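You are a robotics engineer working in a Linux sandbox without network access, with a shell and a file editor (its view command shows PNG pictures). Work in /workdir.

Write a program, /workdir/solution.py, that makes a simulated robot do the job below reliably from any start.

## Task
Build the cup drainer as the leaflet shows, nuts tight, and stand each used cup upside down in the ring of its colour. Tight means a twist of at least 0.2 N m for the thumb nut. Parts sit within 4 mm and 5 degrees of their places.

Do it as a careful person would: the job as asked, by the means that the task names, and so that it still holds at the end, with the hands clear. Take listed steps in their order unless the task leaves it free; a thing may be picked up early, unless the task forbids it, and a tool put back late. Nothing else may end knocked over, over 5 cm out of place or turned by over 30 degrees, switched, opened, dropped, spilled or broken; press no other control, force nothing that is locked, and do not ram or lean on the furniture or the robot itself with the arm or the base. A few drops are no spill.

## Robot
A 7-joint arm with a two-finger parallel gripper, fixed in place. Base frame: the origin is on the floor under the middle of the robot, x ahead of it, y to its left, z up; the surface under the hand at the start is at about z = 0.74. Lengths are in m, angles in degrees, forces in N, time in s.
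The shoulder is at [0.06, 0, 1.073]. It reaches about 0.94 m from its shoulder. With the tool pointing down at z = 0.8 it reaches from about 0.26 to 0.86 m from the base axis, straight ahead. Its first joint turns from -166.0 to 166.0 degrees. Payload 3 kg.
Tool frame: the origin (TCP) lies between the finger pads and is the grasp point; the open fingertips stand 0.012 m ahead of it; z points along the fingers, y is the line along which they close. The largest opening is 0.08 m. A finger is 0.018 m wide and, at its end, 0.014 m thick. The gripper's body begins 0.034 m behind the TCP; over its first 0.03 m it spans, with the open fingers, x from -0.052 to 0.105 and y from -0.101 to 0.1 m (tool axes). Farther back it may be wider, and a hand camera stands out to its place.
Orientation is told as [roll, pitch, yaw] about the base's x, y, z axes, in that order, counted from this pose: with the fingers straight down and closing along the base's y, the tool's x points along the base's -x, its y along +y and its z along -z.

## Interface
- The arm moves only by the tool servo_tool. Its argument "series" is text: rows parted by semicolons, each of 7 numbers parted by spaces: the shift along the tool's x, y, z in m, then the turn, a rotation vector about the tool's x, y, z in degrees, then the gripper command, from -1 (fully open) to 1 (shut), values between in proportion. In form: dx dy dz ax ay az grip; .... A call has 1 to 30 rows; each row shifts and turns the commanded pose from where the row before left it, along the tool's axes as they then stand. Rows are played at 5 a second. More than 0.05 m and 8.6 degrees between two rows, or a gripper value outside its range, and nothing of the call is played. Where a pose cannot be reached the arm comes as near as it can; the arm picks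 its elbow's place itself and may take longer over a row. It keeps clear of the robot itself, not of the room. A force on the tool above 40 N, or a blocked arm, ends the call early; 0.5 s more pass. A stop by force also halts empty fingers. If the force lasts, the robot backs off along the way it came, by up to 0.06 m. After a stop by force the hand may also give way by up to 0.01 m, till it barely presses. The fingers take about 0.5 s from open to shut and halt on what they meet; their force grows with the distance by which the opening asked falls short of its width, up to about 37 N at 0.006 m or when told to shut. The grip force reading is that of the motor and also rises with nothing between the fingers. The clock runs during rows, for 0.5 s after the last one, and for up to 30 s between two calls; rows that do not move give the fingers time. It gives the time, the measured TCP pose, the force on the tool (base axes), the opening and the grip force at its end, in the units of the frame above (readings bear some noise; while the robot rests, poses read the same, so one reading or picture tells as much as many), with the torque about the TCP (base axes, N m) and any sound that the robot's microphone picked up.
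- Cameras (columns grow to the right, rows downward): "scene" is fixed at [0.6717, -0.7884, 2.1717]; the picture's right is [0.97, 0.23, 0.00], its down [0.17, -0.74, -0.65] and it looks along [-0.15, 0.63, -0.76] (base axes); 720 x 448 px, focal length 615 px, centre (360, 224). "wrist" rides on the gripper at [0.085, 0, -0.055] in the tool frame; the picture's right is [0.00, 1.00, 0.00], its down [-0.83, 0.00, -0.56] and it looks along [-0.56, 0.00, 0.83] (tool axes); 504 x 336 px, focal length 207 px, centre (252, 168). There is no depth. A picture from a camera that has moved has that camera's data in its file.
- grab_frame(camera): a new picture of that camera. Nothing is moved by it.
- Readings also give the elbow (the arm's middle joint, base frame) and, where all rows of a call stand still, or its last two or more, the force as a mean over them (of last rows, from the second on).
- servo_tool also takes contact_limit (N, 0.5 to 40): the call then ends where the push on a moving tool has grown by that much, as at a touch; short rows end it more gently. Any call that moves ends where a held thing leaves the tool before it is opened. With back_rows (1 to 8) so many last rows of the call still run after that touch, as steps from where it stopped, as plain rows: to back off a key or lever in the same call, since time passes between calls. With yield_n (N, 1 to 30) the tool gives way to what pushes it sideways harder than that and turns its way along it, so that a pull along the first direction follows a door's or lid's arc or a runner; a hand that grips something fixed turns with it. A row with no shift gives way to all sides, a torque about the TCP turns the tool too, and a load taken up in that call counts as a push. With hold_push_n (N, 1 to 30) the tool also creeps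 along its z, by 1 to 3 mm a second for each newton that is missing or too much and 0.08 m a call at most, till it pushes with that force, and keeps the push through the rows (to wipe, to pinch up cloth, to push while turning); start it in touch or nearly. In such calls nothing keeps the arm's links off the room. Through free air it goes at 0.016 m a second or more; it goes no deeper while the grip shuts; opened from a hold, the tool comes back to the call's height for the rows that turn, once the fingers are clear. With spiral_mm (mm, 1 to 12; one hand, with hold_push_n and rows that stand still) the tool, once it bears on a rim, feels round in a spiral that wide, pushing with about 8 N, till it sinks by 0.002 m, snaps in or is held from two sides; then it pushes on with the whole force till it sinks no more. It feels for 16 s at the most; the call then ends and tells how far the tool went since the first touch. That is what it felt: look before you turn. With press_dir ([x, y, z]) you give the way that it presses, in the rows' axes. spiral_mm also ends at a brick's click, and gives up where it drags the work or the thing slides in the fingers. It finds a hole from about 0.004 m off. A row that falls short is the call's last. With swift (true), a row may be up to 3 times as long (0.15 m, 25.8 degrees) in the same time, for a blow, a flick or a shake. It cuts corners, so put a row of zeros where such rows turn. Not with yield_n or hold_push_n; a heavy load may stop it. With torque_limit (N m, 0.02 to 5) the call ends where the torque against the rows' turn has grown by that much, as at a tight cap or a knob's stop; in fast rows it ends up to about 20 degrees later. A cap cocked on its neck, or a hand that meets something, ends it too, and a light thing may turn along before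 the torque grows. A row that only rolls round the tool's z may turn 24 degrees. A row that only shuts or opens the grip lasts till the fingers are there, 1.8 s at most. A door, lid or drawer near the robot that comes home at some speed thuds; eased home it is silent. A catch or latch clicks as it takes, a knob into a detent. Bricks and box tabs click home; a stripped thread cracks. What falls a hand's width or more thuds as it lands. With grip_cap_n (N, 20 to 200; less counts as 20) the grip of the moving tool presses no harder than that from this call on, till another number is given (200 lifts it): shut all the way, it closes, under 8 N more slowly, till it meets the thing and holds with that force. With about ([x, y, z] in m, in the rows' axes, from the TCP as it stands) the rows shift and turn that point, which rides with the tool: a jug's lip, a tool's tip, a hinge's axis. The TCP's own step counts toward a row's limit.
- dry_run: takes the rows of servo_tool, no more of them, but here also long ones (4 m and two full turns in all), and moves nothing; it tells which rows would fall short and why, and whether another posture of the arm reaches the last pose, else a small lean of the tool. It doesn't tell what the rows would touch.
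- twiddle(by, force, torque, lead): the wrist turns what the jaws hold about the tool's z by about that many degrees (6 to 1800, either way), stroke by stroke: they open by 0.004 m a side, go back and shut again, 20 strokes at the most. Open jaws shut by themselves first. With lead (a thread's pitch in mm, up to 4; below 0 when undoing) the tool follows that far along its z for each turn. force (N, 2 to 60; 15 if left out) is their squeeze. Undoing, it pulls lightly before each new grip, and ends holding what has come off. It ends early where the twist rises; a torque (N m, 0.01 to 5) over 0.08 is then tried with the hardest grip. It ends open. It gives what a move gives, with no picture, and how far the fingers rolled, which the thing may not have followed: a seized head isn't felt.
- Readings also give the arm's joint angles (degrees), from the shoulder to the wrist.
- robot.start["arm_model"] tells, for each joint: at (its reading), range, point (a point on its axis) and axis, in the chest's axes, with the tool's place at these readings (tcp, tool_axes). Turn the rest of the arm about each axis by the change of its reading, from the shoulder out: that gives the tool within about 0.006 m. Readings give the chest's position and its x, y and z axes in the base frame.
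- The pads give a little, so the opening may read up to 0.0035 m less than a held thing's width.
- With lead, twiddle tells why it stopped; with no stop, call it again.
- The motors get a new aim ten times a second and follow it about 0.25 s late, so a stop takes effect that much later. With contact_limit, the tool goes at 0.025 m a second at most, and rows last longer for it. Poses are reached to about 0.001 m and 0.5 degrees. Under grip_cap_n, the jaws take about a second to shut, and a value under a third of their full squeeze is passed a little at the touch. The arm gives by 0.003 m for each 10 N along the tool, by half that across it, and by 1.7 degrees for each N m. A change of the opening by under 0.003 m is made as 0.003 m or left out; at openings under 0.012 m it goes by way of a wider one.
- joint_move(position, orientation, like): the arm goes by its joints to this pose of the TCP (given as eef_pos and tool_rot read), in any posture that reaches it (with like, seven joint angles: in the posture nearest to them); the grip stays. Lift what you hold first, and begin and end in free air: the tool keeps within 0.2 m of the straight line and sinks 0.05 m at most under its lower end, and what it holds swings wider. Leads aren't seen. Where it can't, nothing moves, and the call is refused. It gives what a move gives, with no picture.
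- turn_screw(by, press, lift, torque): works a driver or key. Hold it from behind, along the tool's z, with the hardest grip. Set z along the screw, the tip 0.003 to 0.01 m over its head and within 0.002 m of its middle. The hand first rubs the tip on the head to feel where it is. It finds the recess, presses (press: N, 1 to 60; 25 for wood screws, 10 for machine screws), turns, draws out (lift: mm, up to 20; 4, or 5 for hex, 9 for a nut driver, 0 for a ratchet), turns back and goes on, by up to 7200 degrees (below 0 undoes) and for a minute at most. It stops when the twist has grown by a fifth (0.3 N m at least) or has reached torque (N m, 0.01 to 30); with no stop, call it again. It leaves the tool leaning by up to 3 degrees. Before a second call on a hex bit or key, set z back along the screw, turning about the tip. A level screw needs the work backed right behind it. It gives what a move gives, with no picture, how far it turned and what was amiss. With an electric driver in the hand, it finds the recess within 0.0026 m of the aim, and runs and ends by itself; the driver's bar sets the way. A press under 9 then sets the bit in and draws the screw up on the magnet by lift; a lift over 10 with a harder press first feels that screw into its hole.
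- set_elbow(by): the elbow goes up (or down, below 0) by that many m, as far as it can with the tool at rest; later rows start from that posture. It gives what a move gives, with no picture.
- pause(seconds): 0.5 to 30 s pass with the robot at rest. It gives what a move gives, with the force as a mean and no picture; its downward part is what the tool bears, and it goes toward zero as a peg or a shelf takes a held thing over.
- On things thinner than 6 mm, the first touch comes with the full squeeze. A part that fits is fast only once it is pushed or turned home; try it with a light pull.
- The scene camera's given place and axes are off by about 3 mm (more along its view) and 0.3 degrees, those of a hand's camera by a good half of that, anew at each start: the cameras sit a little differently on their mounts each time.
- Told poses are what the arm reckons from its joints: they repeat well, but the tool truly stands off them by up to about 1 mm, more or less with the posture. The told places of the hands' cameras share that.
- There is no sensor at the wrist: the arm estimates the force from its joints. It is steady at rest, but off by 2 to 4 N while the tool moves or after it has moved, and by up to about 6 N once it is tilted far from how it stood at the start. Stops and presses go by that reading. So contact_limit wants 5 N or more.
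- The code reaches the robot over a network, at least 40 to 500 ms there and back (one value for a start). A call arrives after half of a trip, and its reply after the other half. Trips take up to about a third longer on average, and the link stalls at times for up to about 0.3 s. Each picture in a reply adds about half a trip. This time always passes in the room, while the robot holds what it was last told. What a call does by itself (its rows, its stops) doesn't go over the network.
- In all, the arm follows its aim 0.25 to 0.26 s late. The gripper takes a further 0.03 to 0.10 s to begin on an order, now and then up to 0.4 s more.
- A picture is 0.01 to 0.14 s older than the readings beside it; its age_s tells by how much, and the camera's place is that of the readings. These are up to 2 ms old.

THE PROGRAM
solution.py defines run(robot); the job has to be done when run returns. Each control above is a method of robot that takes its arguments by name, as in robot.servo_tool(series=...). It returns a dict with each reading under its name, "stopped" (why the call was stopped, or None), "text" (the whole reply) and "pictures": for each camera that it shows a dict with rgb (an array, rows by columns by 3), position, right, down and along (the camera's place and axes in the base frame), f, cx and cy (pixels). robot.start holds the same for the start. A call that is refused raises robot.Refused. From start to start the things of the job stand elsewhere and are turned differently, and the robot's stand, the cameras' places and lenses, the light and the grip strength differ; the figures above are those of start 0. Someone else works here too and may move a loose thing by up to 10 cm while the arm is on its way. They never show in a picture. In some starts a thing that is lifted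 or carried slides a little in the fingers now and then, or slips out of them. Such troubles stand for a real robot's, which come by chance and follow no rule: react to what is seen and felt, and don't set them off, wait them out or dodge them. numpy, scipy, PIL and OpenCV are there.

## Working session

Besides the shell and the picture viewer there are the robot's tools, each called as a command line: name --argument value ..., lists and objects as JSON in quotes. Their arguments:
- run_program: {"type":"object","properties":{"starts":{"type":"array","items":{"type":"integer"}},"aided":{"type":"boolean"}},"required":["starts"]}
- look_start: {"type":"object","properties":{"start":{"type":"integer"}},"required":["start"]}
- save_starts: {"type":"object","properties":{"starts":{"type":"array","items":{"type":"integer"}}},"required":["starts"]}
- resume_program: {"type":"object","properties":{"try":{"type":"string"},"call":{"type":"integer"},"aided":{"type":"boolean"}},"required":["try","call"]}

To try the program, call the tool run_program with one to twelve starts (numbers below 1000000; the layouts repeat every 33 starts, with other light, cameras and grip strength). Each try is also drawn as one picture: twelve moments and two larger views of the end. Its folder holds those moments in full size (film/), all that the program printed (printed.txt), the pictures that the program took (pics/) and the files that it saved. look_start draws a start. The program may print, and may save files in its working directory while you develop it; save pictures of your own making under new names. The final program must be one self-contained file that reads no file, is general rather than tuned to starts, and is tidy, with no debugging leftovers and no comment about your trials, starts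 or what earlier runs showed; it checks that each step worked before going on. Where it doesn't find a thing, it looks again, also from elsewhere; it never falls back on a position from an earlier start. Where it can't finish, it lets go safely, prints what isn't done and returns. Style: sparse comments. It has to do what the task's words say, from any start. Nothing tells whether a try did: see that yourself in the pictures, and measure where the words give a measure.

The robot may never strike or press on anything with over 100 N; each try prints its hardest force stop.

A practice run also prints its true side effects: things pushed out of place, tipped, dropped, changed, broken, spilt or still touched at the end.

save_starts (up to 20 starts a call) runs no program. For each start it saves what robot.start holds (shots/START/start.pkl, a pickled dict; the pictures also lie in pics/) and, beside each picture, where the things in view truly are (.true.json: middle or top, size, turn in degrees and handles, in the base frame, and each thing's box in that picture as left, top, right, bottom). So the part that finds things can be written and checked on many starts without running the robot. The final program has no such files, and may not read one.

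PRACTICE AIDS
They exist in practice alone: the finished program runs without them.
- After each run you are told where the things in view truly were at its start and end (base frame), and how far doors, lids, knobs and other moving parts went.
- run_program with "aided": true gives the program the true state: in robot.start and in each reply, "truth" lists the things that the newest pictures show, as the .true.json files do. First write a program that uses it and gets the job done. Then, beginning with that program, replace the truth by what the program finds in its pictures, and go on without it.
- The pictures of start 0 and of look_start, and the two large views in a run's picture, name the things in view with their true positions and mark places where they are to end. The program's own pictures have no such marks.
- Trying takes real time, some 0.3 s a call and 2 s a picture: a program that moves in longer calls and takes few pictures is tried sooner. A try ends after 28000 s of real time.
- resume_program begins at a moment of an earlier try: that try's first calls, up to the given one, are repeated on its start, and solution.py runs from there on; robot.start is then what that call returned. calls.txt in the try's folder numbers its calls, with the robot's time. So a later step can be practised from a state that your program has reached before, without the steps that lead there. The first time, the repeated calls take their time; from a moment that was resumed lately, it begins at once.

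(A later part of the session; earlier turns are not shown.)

```bash
cd /workdir && wc -l src/* && cat src/a_head.py src/b_arm.py
```

```text
  175 src/a2_things.py
   59 src/a_head.py
  145 src/b_arm.py
   99 src/c_view.py
  294 src/d_find.py
  166 src/e_world.py
  284 src/f_plan.py
  496 src/g_job.py
 1718 total
"""Builds the cup drainer of the leaflet and stands the used cups upside down in its rings."""
from copy import copy
from dataclasses import dataclass, replace
from functools import cache, cached_property

import cv2
import numpy as np
from scipy.ndimage import map_coordinates
from scipy.optimize import least_squares
from scipy.spatial.transform import Rotation

X, Y, UP = np.eye(3)
FINGERS_DOWN = np.diag([-1.0, 1.0, -1.0])
CAMERA_AT = np.array([0.085, 0.0, -0.055])
CAMERA_LOOK = np.array([-0.562, 0.0, 0.827])
TABLE = 0.740
BASE_TOP = 0.760


class Trouble(Exception):
    """A step went wrong; it may work when tried again."""


def norm(v):
    return np.linalg.norm(v, axis=-1)


def unit(v):
    return v / (norm(v)[..., None] + 1e-12)


def dot(a, b):
    return np.sum(a * b, axis=-1)


def turn(axis, degrees):
    return Rotation.from_rotvec(unit(axis) * np.radians(degrees)[..., None]).as_matrix()


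def angle(a, b):
    return np.degrees(np.arccos(np.clip(dot(unit(a), unit(b)), -1, 1)))


def heading(degrees):
    a = np.radians(degrees)
    return np.stack([np.cos(a), np.sin(a), 0 * a], -1)


def bearing(v):
    return np.degrees(np.arctan2(v[..., 1], v[..., 0]))


def tool(yaw, tilt=0.0):
    """Tool axes; the camera points against the yaw, and a positive tilt lowers it."""
    return turn(UP, yaw) @ turn(Y, -np.asarray(tilt)) @ FINGERS_DOWN


def grid(*values):
    return [g.ravel() for g in np.meshgrid(*values, indexing="ij")]


# ---------------------------------------------------------------- the arm

class Chain:
    """Forward and inverse kinematics for batches of postures."""

    def __init__(self, start):
        model = start["arm_model"]
        chest, axes = np.array(start["chest position"]), np.array(start["chest axes"])
        self.at = np.array(model["at"])
        self.points = chest + np.array(model["point"]) @ axes
        self.axes = unit(np.array(model["axis"]) @ axes)
        self.tcp = chest + np.array(model["tcp"]) @ axes
        self.tool = (np.array(model["tool_axes"]) @ axes).T
        self.low, self.high = (np.array(model["range"]) + [7, -7]).T
        self.low[3], self.high[3] = 33, self.high[3] + 4

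    def forward(self, q):
        R, t = np.tile(np.eye(3), (len(q), 1, 1)), np.zeros((len(q), 3))
        points, axes = [], []
        for point, axis, change in zip(self.points, self.axes, (q - self.at).T):
            points.append(R @ point + t)
            axes.append(R @ axis)
            R = R @ turn(axis, change)
            t = points[-1] - R @ point
        return R @ self.tcp + t, R @ self.tool, np.stack(points, 1), np.stack(axes, 1)

    def first_guess(self, p, R):
        wrist = p - 0.2 * R[:, :, 2] - self.points[0]
        q = np.tile([0.0, 15, 0, 105, 0, 60, 0], (len(p), 1))
        q[:, 0] = bearing(wrist)
        twist = Rotation.from_matrix(self.forward(q)[1].transpose(0, 2, 1) @ R).as_quat()
        middle = (self.low[6] + self.high[6]) / 2
        q[:, 6] = (2 * np.degrees(np.arctan2(twist[:, 2], twist[:, 3])) - middle + 180) % 360 - 180 + middle
        return q

    def solve(self, p, R, seed=None):
        """Postures for the poses, and which of them get there."""
        postures = np.clip(self.first_guess(p, R), self.low, self.high) if seed is None else seed.copy()
        low, high = np.minimum(postures, self.low), np.maximum(postures, self.high)
        left = np.arange(len(p))
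        for step in range(36):
            q = postures[left]
            at, axes_now, points, axes = self.forward(q)
            twist = Rotation.from_matrix(R[left] @ axes_now.transpose(0, 2, 1)).as_rotvec()
            error = np.hstack([p[left] - at, 0.25 * twist])
            J = np.concatenate([np.cross(axes, at[:, None] - points), 0.25 * axes], 2)
            J = J * np.where((q <= low[left]) | (q >= high[left]), 0.2, 1.0)[..., None]
            pull = np.radians(-q) * [0, 0, 0.2, 0, 0.03, 0, 0] * (seed is None and step < 12)
            rest = error - np.einsum("nj,njk->nk", pull, J)
            weights = np.linalg.solve(J.transpose(0, 2, 1) @ J + 3e-4 * np.eye(6), rest[..., None])
            change = np.degrees((J @ weights)[..., 0] + pull)
            change *= np.minimum(1, 25 / (np.abs(change).max(1, keepdims=True) + 1e-9))
            postures[left] = np.clip(q + change, low[left], high[left])
            left = left[(norm(error) > 3e-4) | (seed is None and step < 12)]
            if not len(left):
                break
        return postures, ~np.isin(np.arange(len(p)), left)

    def strain(self, q):
        """Grows near the joints' limits, with a swung elbow and with a straight wrist."""
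        room = np.minimum(q - self.low - 5 * np.eye(7)[3], self.high - q)
        return np.exp(-room / 12).sum(1) + (q[:, 2] / 45) ** 2 + np.abs(q[:, 4]) / 200 + np.exp(-np.maximum(q[:, 5], 0) / 10)


class Arm:
    """The robot's controls, with the commanded pose kept track of."""

    def __init__(self, robot):
        self.robot = robot
        self.chain = Chain(robot.start)
        self.read(robot.start)
        self.aim, self.aim_R = self.p, self.R
        self.grip = -1.0

    def read(self, reply):
        self.reply = reply
        self.p = np.array(reply["eef_pos"])
        self.R = Rotation.from_euler("xyz", reply["tool_rot"], degrees=True).as_matrix() @ FINGERS_DOWN
        self.q = np.array(reply["joint angles"])
        self.width = reply["grip_width"]
        self.squeeze = reply["gripper_force"]
        return reply.get("stopped")

    def play(self, rows, **options):
        for i in range(0, len(rows), 30):
            series = "; ".join(" ".join(f"{v:.5f}" for v in (*row, self.grip)) for row in rows[i:i + 30])
            stopped = self.read(self.robot.servo_tool(series=series, **options))
            if stopped:
                return stopped
        return None

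    def rows(self, ps, Rs, step=0.025, turn_step=7.0):
        """Rows that lead from the commanded pose straight through each of the given ones."""
        rows = []
        for p0, R0, p1, R1 in zip([self.aim, *ps], [self.aim_R, *Rs], ps, Rs):
            twist = Rotation.from_matrix(R0.T @ R1).as_rotvec(degrees=True)
            n = int(max(1, np.ceil(norm(p1 - p0) / step), np.ceil(norm(twist) / turn_step)))
            rows += [[*((p1 - p0) / n @ R0 @ turn(twist, norm(twist) * i / n)), *twist / n] for i in range(n)]
        return rows

    def line(self, p, R=None, step=0.025, turn_step=7.0, **options):
        """Moves straight to a pose; returns why it was stopped, if it was."""
        R = self.aim_R if R is None else R
        stopped = self.play(self.rows([p], [R], step, turn_step), **options)
        shift = p - self.aim
        if not stopped:
            self.aim, self.aim_R = p, R
        elif "row's line" in stopped and np.allclose(R, self.aim_R):
            self.aim = self.aim + shift * np.clip(dot(self.p - self.aim, shift) / (dot(shift, shift) + 1e-12), 0, 1)
        else:
            self.aim, self.aim_R = self.p, self.R
        return stopped

    def swing(self, ps, Rs, q):
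        """Goes by the joints to the last pose, in the given posture, or else by rows through all poses."""
        rpy = Rotation.from_matrix(Rs[-1] @ FINGERS_DOWN).as_euler("xyz", degrees=True)
        try:
            stopped = self.read(self.robot.joint_move(position=ps[-1].tolist(), orientation=rpy.tolist(), like=q.tolist()))
        except self.robot.Refused:
            stopped = self.play(self.rows(ps, Rs))
        self.aim, self.aim_R = (self.p, self.R) if stopped else (ps[-1], Rs[-1])
        return stopped

    def feel_down(self):
        """Presses down and feels round till the held thing sinks."""
        self.play([[0] * 6] * 5, hold_push_n=8, spiral_mm=4, press_dir=(-UP @ self.aim_R).tolist())
        self.aim = self.p

    def twiddle(self, **options):
        stopped = self.read(self.robot.twiddle(**options))
        self.aim, self.aim_R = self.p, self.R
        return stopped

    def jaws(self, width, **options):
        self.grip = float(np.clip(1 - width / 0.04, -1, 1))
        return self.play([[0] * 6], **options)

    def shut(self):
        self.jaws(0, grip_cap_n=200)
        self.wait()

    def wait(self, rows=2):
        return self.play([[0] * 6] * rows)
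```

```bash
cd /workdir && cat src/g_job.py
```

```text
# ---------------------------------------------------------------- the job

SURVEY = [(-0.15, 0), (0.0, -80), (0.1, 0), (0.15, 80), (0.38, 0)]
WIDE_SURVEY = SURVEY + [(0.6, 0), (0.3, 180), (-0.1, 180)]
NUDGES = np.vstack([0 * UP, circle(0 * UP, 0.0018, 4)])
CUP_SQUEEZE = 7.0
NUT_TIGHT_AT = PLATE_ON_SPACERS + NUT.collar + NUT.height / 2


class Job:
    def __init__(self, robot):
        self.robot = robot
        self.arm = Arm(robot)
        self.world = World()
        self.planner = Planner(self.arm.chain, self.world)
        self.mount = np.zeros(6)
        self.views = {}
        self.held, self.hold, self.misses = None, None, 0
        self.placed = {}
        self.unexplored = []
        self.rechecked = set()

    # ---- moving

    def riding(self):
        hand = hand_balls(self.arm.width)
        return np.vstack([hand, self.hold.balls()]) if self.held else hand

    def obstacles(self):
        return self.world.solids(self.held) + self.unexplored

    def move(self, p, R=None):
        arm, R = self.arm, self.arm.aim_R if R is None else R
        stopped = arm.line(p, R)
        if not stopped and norm(arm.p - p) > 0.002:
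            arm.aim, arm.aim_R = arm.p, arm.R
            stopped = arm.line(p, R)
        if stopped or norm(arm.p - p) > 0.005:
            raise Trouble(stopped or "the hand fell short of its aim")

    def travel(self, p, R, q):
        arm = self.arm
        out, postures, into, bend = self.planner.path((arm.aim, arm.aim_R, arm.q), (p, R, q), self.riding(),
                                                      self.obstacles(), bool(self.held))
        if norm(out - arm.aim) > 0.001:
            self.move(out)
        legs = int(np.abs(postures[-1] - postures[0]).max() // 70) + 1
        cuts = np.linspace(0, len(postures) - 1, legs + (legs % 2 if bend else 0) + 1).round().astype(int)
        for first, last in zip(cuts, cuts[1:]):
            ps, Rs = arm.chain.forward(postures[first:last + 1])[:2]
            if last == cuts[-1]:
                ps[-1], Rs[-1] = into, R
            stopped = arm.swing(ps, Rs, postures[last])
            if stopped:
                raise Trouble(stopped)
        if norm(into - p) > 0.001 or norm(arm.p - p) > 0.002:
            self.move(p, R)

    def back_off(self):
        self.arm.line(self.arm.aim - BACK_OFF * self.arm.aim_R[:, 2])

    # ---- looking

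    def look(self):
        arm = self.arm
        arm.wait(1)
        picture = self.robot.grab_frame(camera="wrist")["pictures"]["wrist"]
        if self.held:
            self.world.things[self.held] = self.hold.carried_by(arm.p, arm.R)
        return HandView(picture, self.mount, arm.p, arm.R, arm.width)

    def tour(self, stations, distance):
        """Pictures of the given points along the given bearings, as far as the arm gets there."""
        views = []
        for point, yaw in stations:
            try:
                self.travel(*self.planner.viewpoint(point, yaw, distance, self.riding(), self.obstacles()))
                views.append(self.look())
            except Trouble as trouble:
                print("No view:", trouble)
        if not views:
            raise Trouble("there is no place to look from")
        return views

    def look_round(self, point, yaws):
        ahead = bearing(self.world.base.axes[:, 1])
        return self.tour([(point, ahead + yaw) for yaw in yaws], 0.3)

    def overview(self, stations):
        base = self.world.base
        return self.tour([(base.point([x, -0.03, -0.02]), bearing(base.axes[:, 1]) + yaw) for x, yaw in stations], 0.4)

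    def survey(self):
        world, scene_mount = self.world, np.zeros(6)
        views = [View(self.robot.start["pictures"]["scene"], scene_mount)]
        self.unexplored = [Solid(0.85 * UP, np.eye(3), np.array([2, 2, 0.17]))]
        bearings = [0, 45, -45, 90, -90]
        while not world.find_base(views):
            if not bearings:
                raise Trouble("the drainer's base was not found")
            yaw = bearings.pop(0)
            views += self.tour([(0.6 * heading(yaw) + TABLE * UP, yaw)], 0.45)
        base = world.base
        self.unexplored = [Solid(base.point([0, y, 0]), base.axes, np.array([2, 0.5, top])) for y, top in ((0, 0.15), (0.68, 0.26))]
        views += self.overview(SURVEY)
        world.find_base(views, (self.mount, scene_mount))
        world.find_surroundings(views)
        missing = [name for name in PARTS if not self.find(name, views)]
        if missing:
            views += self.overview(WIDE_SURVEY[len(SURVEY):])
            for name in missing:
                self.find(name, views)
        self.unexplored = []

    def find(self, name, views, near=None, least=FOUND):
        found = self.world.find(name, views, near, least)
        if found:
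            self.views[name] = views
        return found

    def search(self, name):
        """Looks for a thing about its last place, then all over the table."""
        self.arm.jaws(0.08)
        if name in self.world.things:
            last = self.world.things[name].centre
            near = last * [1, 1, 0] + (self.world.floor(name, last) + 0.03) * UP
            views = self.look_round(near, (0, -70, 70))
            for other in self.loose():
                if other != name and self.moved(other, views):
                    self.find(other, views, self.world.things[other].centre)
            if self.find(name, views, near):
                return
        views = self.overview(WIDE_SURVEY)
        if not any(self.find(name, views, least=least) for least in (FOUND, GLIMPSED)):
            self.world.things.pop(name, None)
            raise Trouble(f"the {name} was not found")

    def moved(self, name, views):
        world = self.world
        fit, shown = world.evidence(name, views, slack=0.003)
        return shown > (0.15 if name == "hopper" else 0.35) and fit < 0.35 and agreement(world.things[name], views, world.solids(name)) < 0.3

    def watch(self, name):
        """Looks closely at the thing to be taken; if it or a neighbour has moved, finds it again."""
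        world, view = self.world, self.look()
        moved = {other: world.things[other].centre for other in self.loose() if other not in self.rechecked
                 and norm(world.things[other].centre - self.arm.p) < 0.28 and self.moved(other, [view])}
        if moved:
            self.back_off()
            for other, last in moved.items():
                self.search(other)
                if norm(world.things[other].centre - last) < 0.006:
                    self.rechecked.add(other)
            raise Trouble(f"not where it was: {', '.join(moved)}")
        views = self.views[name][-5:] + [view]
        thing, alone = world.fit(name, views), world.refit(name, [view])
        better = world.merit(name, [view], alone) > max(SEEN, world.merit(name, [view], thing) + 0.2)
        if better and norm(alone.centre - thing.centre) > 0.003:
            views, thing = [view], alone
        self.views[name], world.things[name] = views, thing
        if thing.kind is NUT:
            world.things[name] = world.with_collar(name, views)

    def watch_hold(self):
        """Measures how the held thing sits in the fingers."""
        world, arm, view = self.world, self.arm, self.look()
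        self.check_grip()
        share = min(1, arm.width / width_of(self.hold)) if self.hold.kind in CUPS else 1
        thing = world.fit_in_hand(self.held, view.narrowed(share), arm.R)
        world.things[self.held], self.hold = thing, thing.seen_from(arm.p, arm.R)
        return view

    # ---- taking

    def check_grip(self):
        """If the fingers have lost their thing, finds it again."""
        arm, name, kind = self.arm, self.held, self.hold.kind
        low, high = (0.012, 0.028) if kind is HOPPER else (2 * kind.foot - 0.006, 2 * (kind.top + kind.lip) + 0.003)
        if low < arm.width < high and arm.squeeze > 1.5:
            return
        self.held = None
        arm.jaws(opening_for(self.hold))
        self.back_off()
        self.search(name)
        raise Trouble(f"the {name} is not in the fingers")

    def grasp_pose(self, name, hold, R):
        p, R = tool_pose(self.world.things[name], hold, R)
        return p + max(0, 0.002 - headroom(posed(hand_balls(self.arm.width), p, R))) * UP, R

    def approach(self, name, hold, access):
        """Brings the open fingers round the thing."""
        arm = self.arm
        arm.jaws(opening_for(hold))
        self.travel(access.p - BACK_OFF * access.R[:, 2] + HOVER * UP, access.R, access.q)
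        self.watch(name)
        p, R = self.grasp_pose(name, hold, access.R)
        if norm(p - access.p) > 0.006 or angle(R[:, 2], access.R[:, 2]) > 6:
            raise Trouble(f"the {name} lies differently")
        self.move(p - BACK_OFF * R[:, 2], R)
        arm.line(p, contact_limit=8)
        if norm(arm.p - p) > 0.004:
            self.back_off()
            self.search(name)
            raise Trouble(f"the fingers met something on the way to the {name}")
        self.watch(name)
        p, R = self.grasp_pose(name, hold, R)
        if norm(p - arm.aim) > 0.008 or angle(R[:, 2], arm.aim_R[:, 2]) > 10:
            self.back_off()
            raise Trouble(f"the {name} lies differently")
        if norm(p - arm.aim) > 0.0015:
            arm.line(p, R, contact_limit=8)

    def grip_gently(self, hold):
        """Dents a cup by a few millimetres in one slow stroke: less is unsteady, and more would crack it."""
        arm = self.arm
        dent = np.interp(-dot(hold.centre, hold.axis), [0, 0.02, 0.027, 0.029], [0.003, 0.0046, 0.0046, 0.003])
        for more in (0, 0.0016):
            arm.jaws(opening_for(hold), grip_cap_n=20)
            arm.jaws(width_of(hold) - dent - more)
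            arm.wait()
            if arm.squeeze > CUP_SQUEEZE:
                return

    def take(self, name, hold, access, lift):
        arm = self.arm
        self.approach(name, hold, access)
        seen = self.world.things[name].seen_from(arm.p, arm.R)
        if hold.kind in CUPS:
            self.grip_gently(seen)
        else:
            arm.shut()
        self.held, self.hold, self.misses = name, seen.shifted((hold.centre - seen.centre) * Y), 0
        self.rechecked.clear()
        self.check_grip()
        self.move(arm.aim + lift * UP)

    def fetch(self, name, goal):
        """Takes a thing in a hold that leads to its goal or, with no goal, to a resting place."""
        world, kind = self.world, PARTS[name]
        thing, holds = world.things[name], holds_of(kind)
        ends = [thing, thing.flipped()] if kind is SPACER else [thing]
        takes = [self.planner.access(end[None], holds, world.solids(name))[0] for end in ends]
        costs = np.array([take.cost for take in takes])
        if costs.min() == np.inf:
            self.search(name)
            raise Trouble(f"the {name} is out of the hand's reach")
        hold = self.planner.destination(name, goal, holds, costs.min(0) + holds.costs)[0]
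        end = np.argmin(costs[:, hold])
        world.things[name] = ends[end]
        rods = world.base.point(patch(RODS, [0], 0))
        on_rod = kind in (SPACER, HOPPER) and norm((thing.balls()[:, None, :3] - rods)[..., :2]).min() < 0.022
        lowest = thing.centre[2] - (0.042 if kind is HOPPER else kind.depth(thing.axis[2]))
        self.take(name, holds.poses[hold], takes[end][hold], max(0.03, (ROD_TOP + 0.015 - lowest) * on_rod))

    def loose(self):
        return [name for name in PARTS if name in self.world.things and name not in self.placed]

    def effort(self, name, *without):
        if name not in self.world.things:
            return 99
        return self.planner.effort(self.world.things[name], self.world.solids(name, *without))

    def blocker(self, name, goal):
        """A loose part that has to go before this one can be taken and put, if there is one."""
        world, others = self.world, [other for other in self.loose() if other != name]

        def cost(*without):
            if goal is None:
                return self.effort(name, *without)
            place = goal.over(world.things[goal.on])
            seat = place.shifted(-goal.drop * UP).balls()
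            taken = any(gaps(seat, world.things[other].solids()).min() < 0.001 for other in others if other not in without)
            return self.effort(name, *without) + self.planner.effort(place, world.solids(name, *without), goal.rise) + 99 * taken

        if cost() < cost(*others) + RESTAGING:
            return None
        movable = [other for other in others if self.effort(other) < 99]
        return min(movable, key=lambda other: cost(other) + 20 * norm(world.things[other].centre - world.things[name].centre), default=None)

    def shut_in(self, step):
        """A loose part that would be hard to take once this step is done, if there is one."""
        world, loose = self.world, self.loose()
        built = [solid for name in step for solid in finished(world.base)[name].solids()]
        for name in loose:
            if name not in step and self.planner.effort(world.things[name], world.solids(*loose) + built) > self.effort(name, *loose) + 2:
                return name
        return None

    # ---- putting

    def single_hold(self):
        hold = self.hold
        across = unit(np.cross(Y, hold.axis))
        poses = (hold if hold.kind is HOPPER else replace(hold, axes=np.array([across, np.cross(hold.axis, across), hold.axis]).T))[None]
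        return Holds(poses, opening_for(poses), np.zeros(1))

    def deliver(self, goal):
        """Puts the held thing at its goal or, where this hold can't do that, down on the way."""
        self.watch_hold()
        self.misses += 1
        if self.misses > 6:
            return self.set_down()
        self.put(self.planner.destination(self.held, goal if self.misses < 6 else None, self.single_hold(), np.zeros(1), self.misses > 3)[1])

    def put(self, goal):
        arm, world, name = self.arm, self.world, self.held
        access = self.planner.access(goal.over(world.things[goal.on])[None], self.single_hold(), world.solids(name), goal.rise)[0, 0]
        if access.cost == np.inf:
            raise Trouble(f"the {name} cannot be put there in this hold")
        self.travel(access.p + (goal.rise + 0.02) * UP, access.R, access.q)
        for nudge in NUDGES:
            view = self.watch_hold()
            place = goal.over(world.sighted(goal.on, view) if goal.rise else world.base)
            p, R = tool_pose(place, self.hold, access.R)
            if norm(p - access.p) > 0.012 or angle(R[:, 2], access.R[:, 2]) > 10:
                raise Trouble(f"the {name} has slid in the fingers")
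            self.move(p + nudge + (goal.rise + 0.007) * UP, R)
            if self.lower(p + nudge, goal):
                return self.let_go(place.shifted(-goal.drop * UP))
            self.move(p + (goal.rise + 0.02) * UP)
        self.misses += 3
        raise Trouble(f"the {name} does not go into its place")

    def lower(self, p, goal):
        """Lowers the held thing till it bears; tells whether it got past the top of its rod or ring."""
        arm, kind = self.arm, self.hold.kind
        allowed = 0.5 * goal.rise if goal.drop else 0.004 if goal.rise else 0.008
        if kind in CUPS:
            arm.line(p - 0.002 * UP, step=0.002, contact_limit=5)
        else:
            arm.line(p - (0 if goal.drop else 0.005) * UP, contact_limit=6)
            if goal.rise and arm.p[2] - p[2] > allowed:
                arm.feel_down()
        self.check_grip()
        if kind in CUPS and goal.rise:
            self.watch_hold()
            return self.in_place(self.held, goal)
        return arm.p[2] - p[2] < allowed

    def let_go(self, place):
        world, name = self.world, self.held
        self.held = None
        self.arm.jaws(opening_for(self.hold))
        self.arm.wait()
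        world.things[name] = place
        self.back_off()
        self.move(self.arm.aim + HOVER * UP)
        self.views[name] = [self.look()]
        if not world.confirm(name, self.views[name], place):
            self.search(name)

    def set_down(self):
        """Lowers the held thing on to whatever is under it, and lets go."""
        arm = self.arm
        if not arm.line(arm.aim - headroom(posed(self.riding(), arm.aim, arm.aim_R)) * UP, step=0.004, contact_limit=6):
            arm.line(arm.aim - 0.004 * UP, step=0.002, contact_limit=5)
        self.let_go(self.hold.carried_by(arm.p, arm.R))

    # ---- the nuts

    def tighten(self, name, goal):
        """Spins the nut down, then turns it home in the hardest grip."""
        arm, world = self.arm, self.world
        seat = goal.over(world.things["hopper"]).centre * [1, 1, 0] + NUT_TIGHT_AT * UP
        R = tool(bearing(world.base.axes[:, 0]) + np.array([0, 180]))
        q, reached = arm.chain.solve(np.tile(seat + 0.05 * UP, (2, 1)), R)
        best = np.argmin(np.abs(q[:, 6] + 90) + 1e3 * ~reached)
        R, q = R[best], q[best]
        arm.jaws(0.042)
        self.travel(seat + 0.05 * UP, R, q)
        tight = False
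        for _ in range(7):
            self.move(seat + 0.0145 * UP, R)
            stopped = arm.twiddle(by=720, lead=1.25, torque=0.3)
            arm.jaws(0.042)
            self.move(seat + 0.0145 * UP, turn(UP, (arm.q[6] - q[6]) / 2) @ arm.R)
            self.move(seat + 0.0145 * UP, R)
            tight = "torque" in (stopped or "") and self.turn_home(seat + 0.007 * UP, R)
            if tight:
                break
        self.move(seat + 0.05 * UP, R)
        self.views[name] = [self.look()]
        world.confirm(name, self.views[name], Thing(NUT, seat, np.eye(3)))
        if not tight:
            self.search(name)
            raise Trouble(f"the {name} has not come tight")

    def turn_home(self, p, R):
        arm = self.arm
        arm.line(p, turn(UP, 15) @ R, contact_limit=8)
        arm.shut()
        gripped = abs(arm.width - 2 * NUT.foot) < 0.004
        stopped = arm.line(arm.aim, turn(UP, -15) @ R, turn_step=2.5, torque_limit=0.5)
        arm.jaws(0.042)
        return gripped and "torque" in (stopped or "")

    # ---- the steps

    def in_place(self, name, goal):
        thing, place = self.world.things[name], goal.over(self.world.things[goal.on])
        off = thing.centre - place.centre + goal.drop * UP
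        if thing.kind is NUT:
            return norm(off[:2]) < 0.005 and -0.011 < off[2] < 0.006 and thing.tilt < 20
        skew = angle(thing.axes[:, 0], place.axes[:, 0]) if thing.kind is HOPPER else 0
        tilt = min(thing.tilt, 180 - thing.tilt) if thing.kind is SPACER else angle(thing.axis, place.axis)
        return norm(off[:2]) < 0.004 and abs(off[2]) < 0.004 and max(tilt, skew) < 4.5

    def advance(self, name, goal):
        """Does the next thing that brings a part to its goal or, with no goal, out of the way."""
        if self.held == name:
            self.deliver(goal)
            return goal is None
        if self.held:
            self.deliver(None)
        elif name not in self.world.things:
            self.search(name)
        elif goal and self.in_place(name, goal):
            if PARTS[name] is NUT:
                self.tighten(name, goal)
            self.placed[name] = goal
            return True
        else:
            blocker = self.blocker(name, goal)
            self.fetch(*((blocker, None) if blocker else (name, goal)))
        return False

    def bring(self, name, goal):
        failures = 0
        for _ in range(30):
            self.planner.variety = 0.7 * max(0, failures - 1)
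            try:
                if self.advance(name, goal):
                    return
            except Trouble as trouble:
                print("Retrying:", trouble)
                failures += 1
            if failures > 7 and not self.held:
                return

    def inspect(self):
        """Looks the drainer over; what is not in its place is to be done again."""
        world = self.world
        views = self.look_round(world.base.point([0, 0, 0.09]), (-50, 50))
        for name, goal in list(self.placed.items()):
            if world.evidence(name, views)[1] < 0.8:
                continue
            del self.placed[name]
            if not (world.confirm(name, views, world.things[name]) and self.in_place(name, goal)):
                self.search(name)
            if self.in_place(name, goal):
                self.placed[name] = goal

    def do_step(self, step):
        """Places the step's parts, the easiest first."""
        for _ in range(4):
            name = self.shut_in(step)
            if name is None:
                break
            self.bring(name, None)
        waiting = [name for name in step if name not in self.placed]
        while waiting:
            name = min(waiting, key=self.effort)
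            waiting.remove(name)
            self.bring(name, step[name])
        return all(name in self.placed for name in step)

    def build(self):
        self.survey()
        setbacks = 0
        while setbacks < 4:
            step = next((step for step in STEPS if not all(name in self.placed for name in step)), None)
            if step is None:
                return
            before = len(self.placed)
            try:
                done = self.do_step(step)
                self.inspect()
            except Trouble as trouble:
                print("Retrying:", trouble)
                done = False
            setbacks += not done or len(self.placed) <= before


def run(robot):
    job = Job(robot)
    try:
        job.build()
        if job.held:
            job.set_down()
    except Trouble as trouble:
        print("Stopped:", trouble)
    undone = [name for step in STEPS for name in step if name not in job.placed]
    print("Not done: " + ", ".join(undone) if undone else "The drainer is built and the cups stand in their rings.")
```

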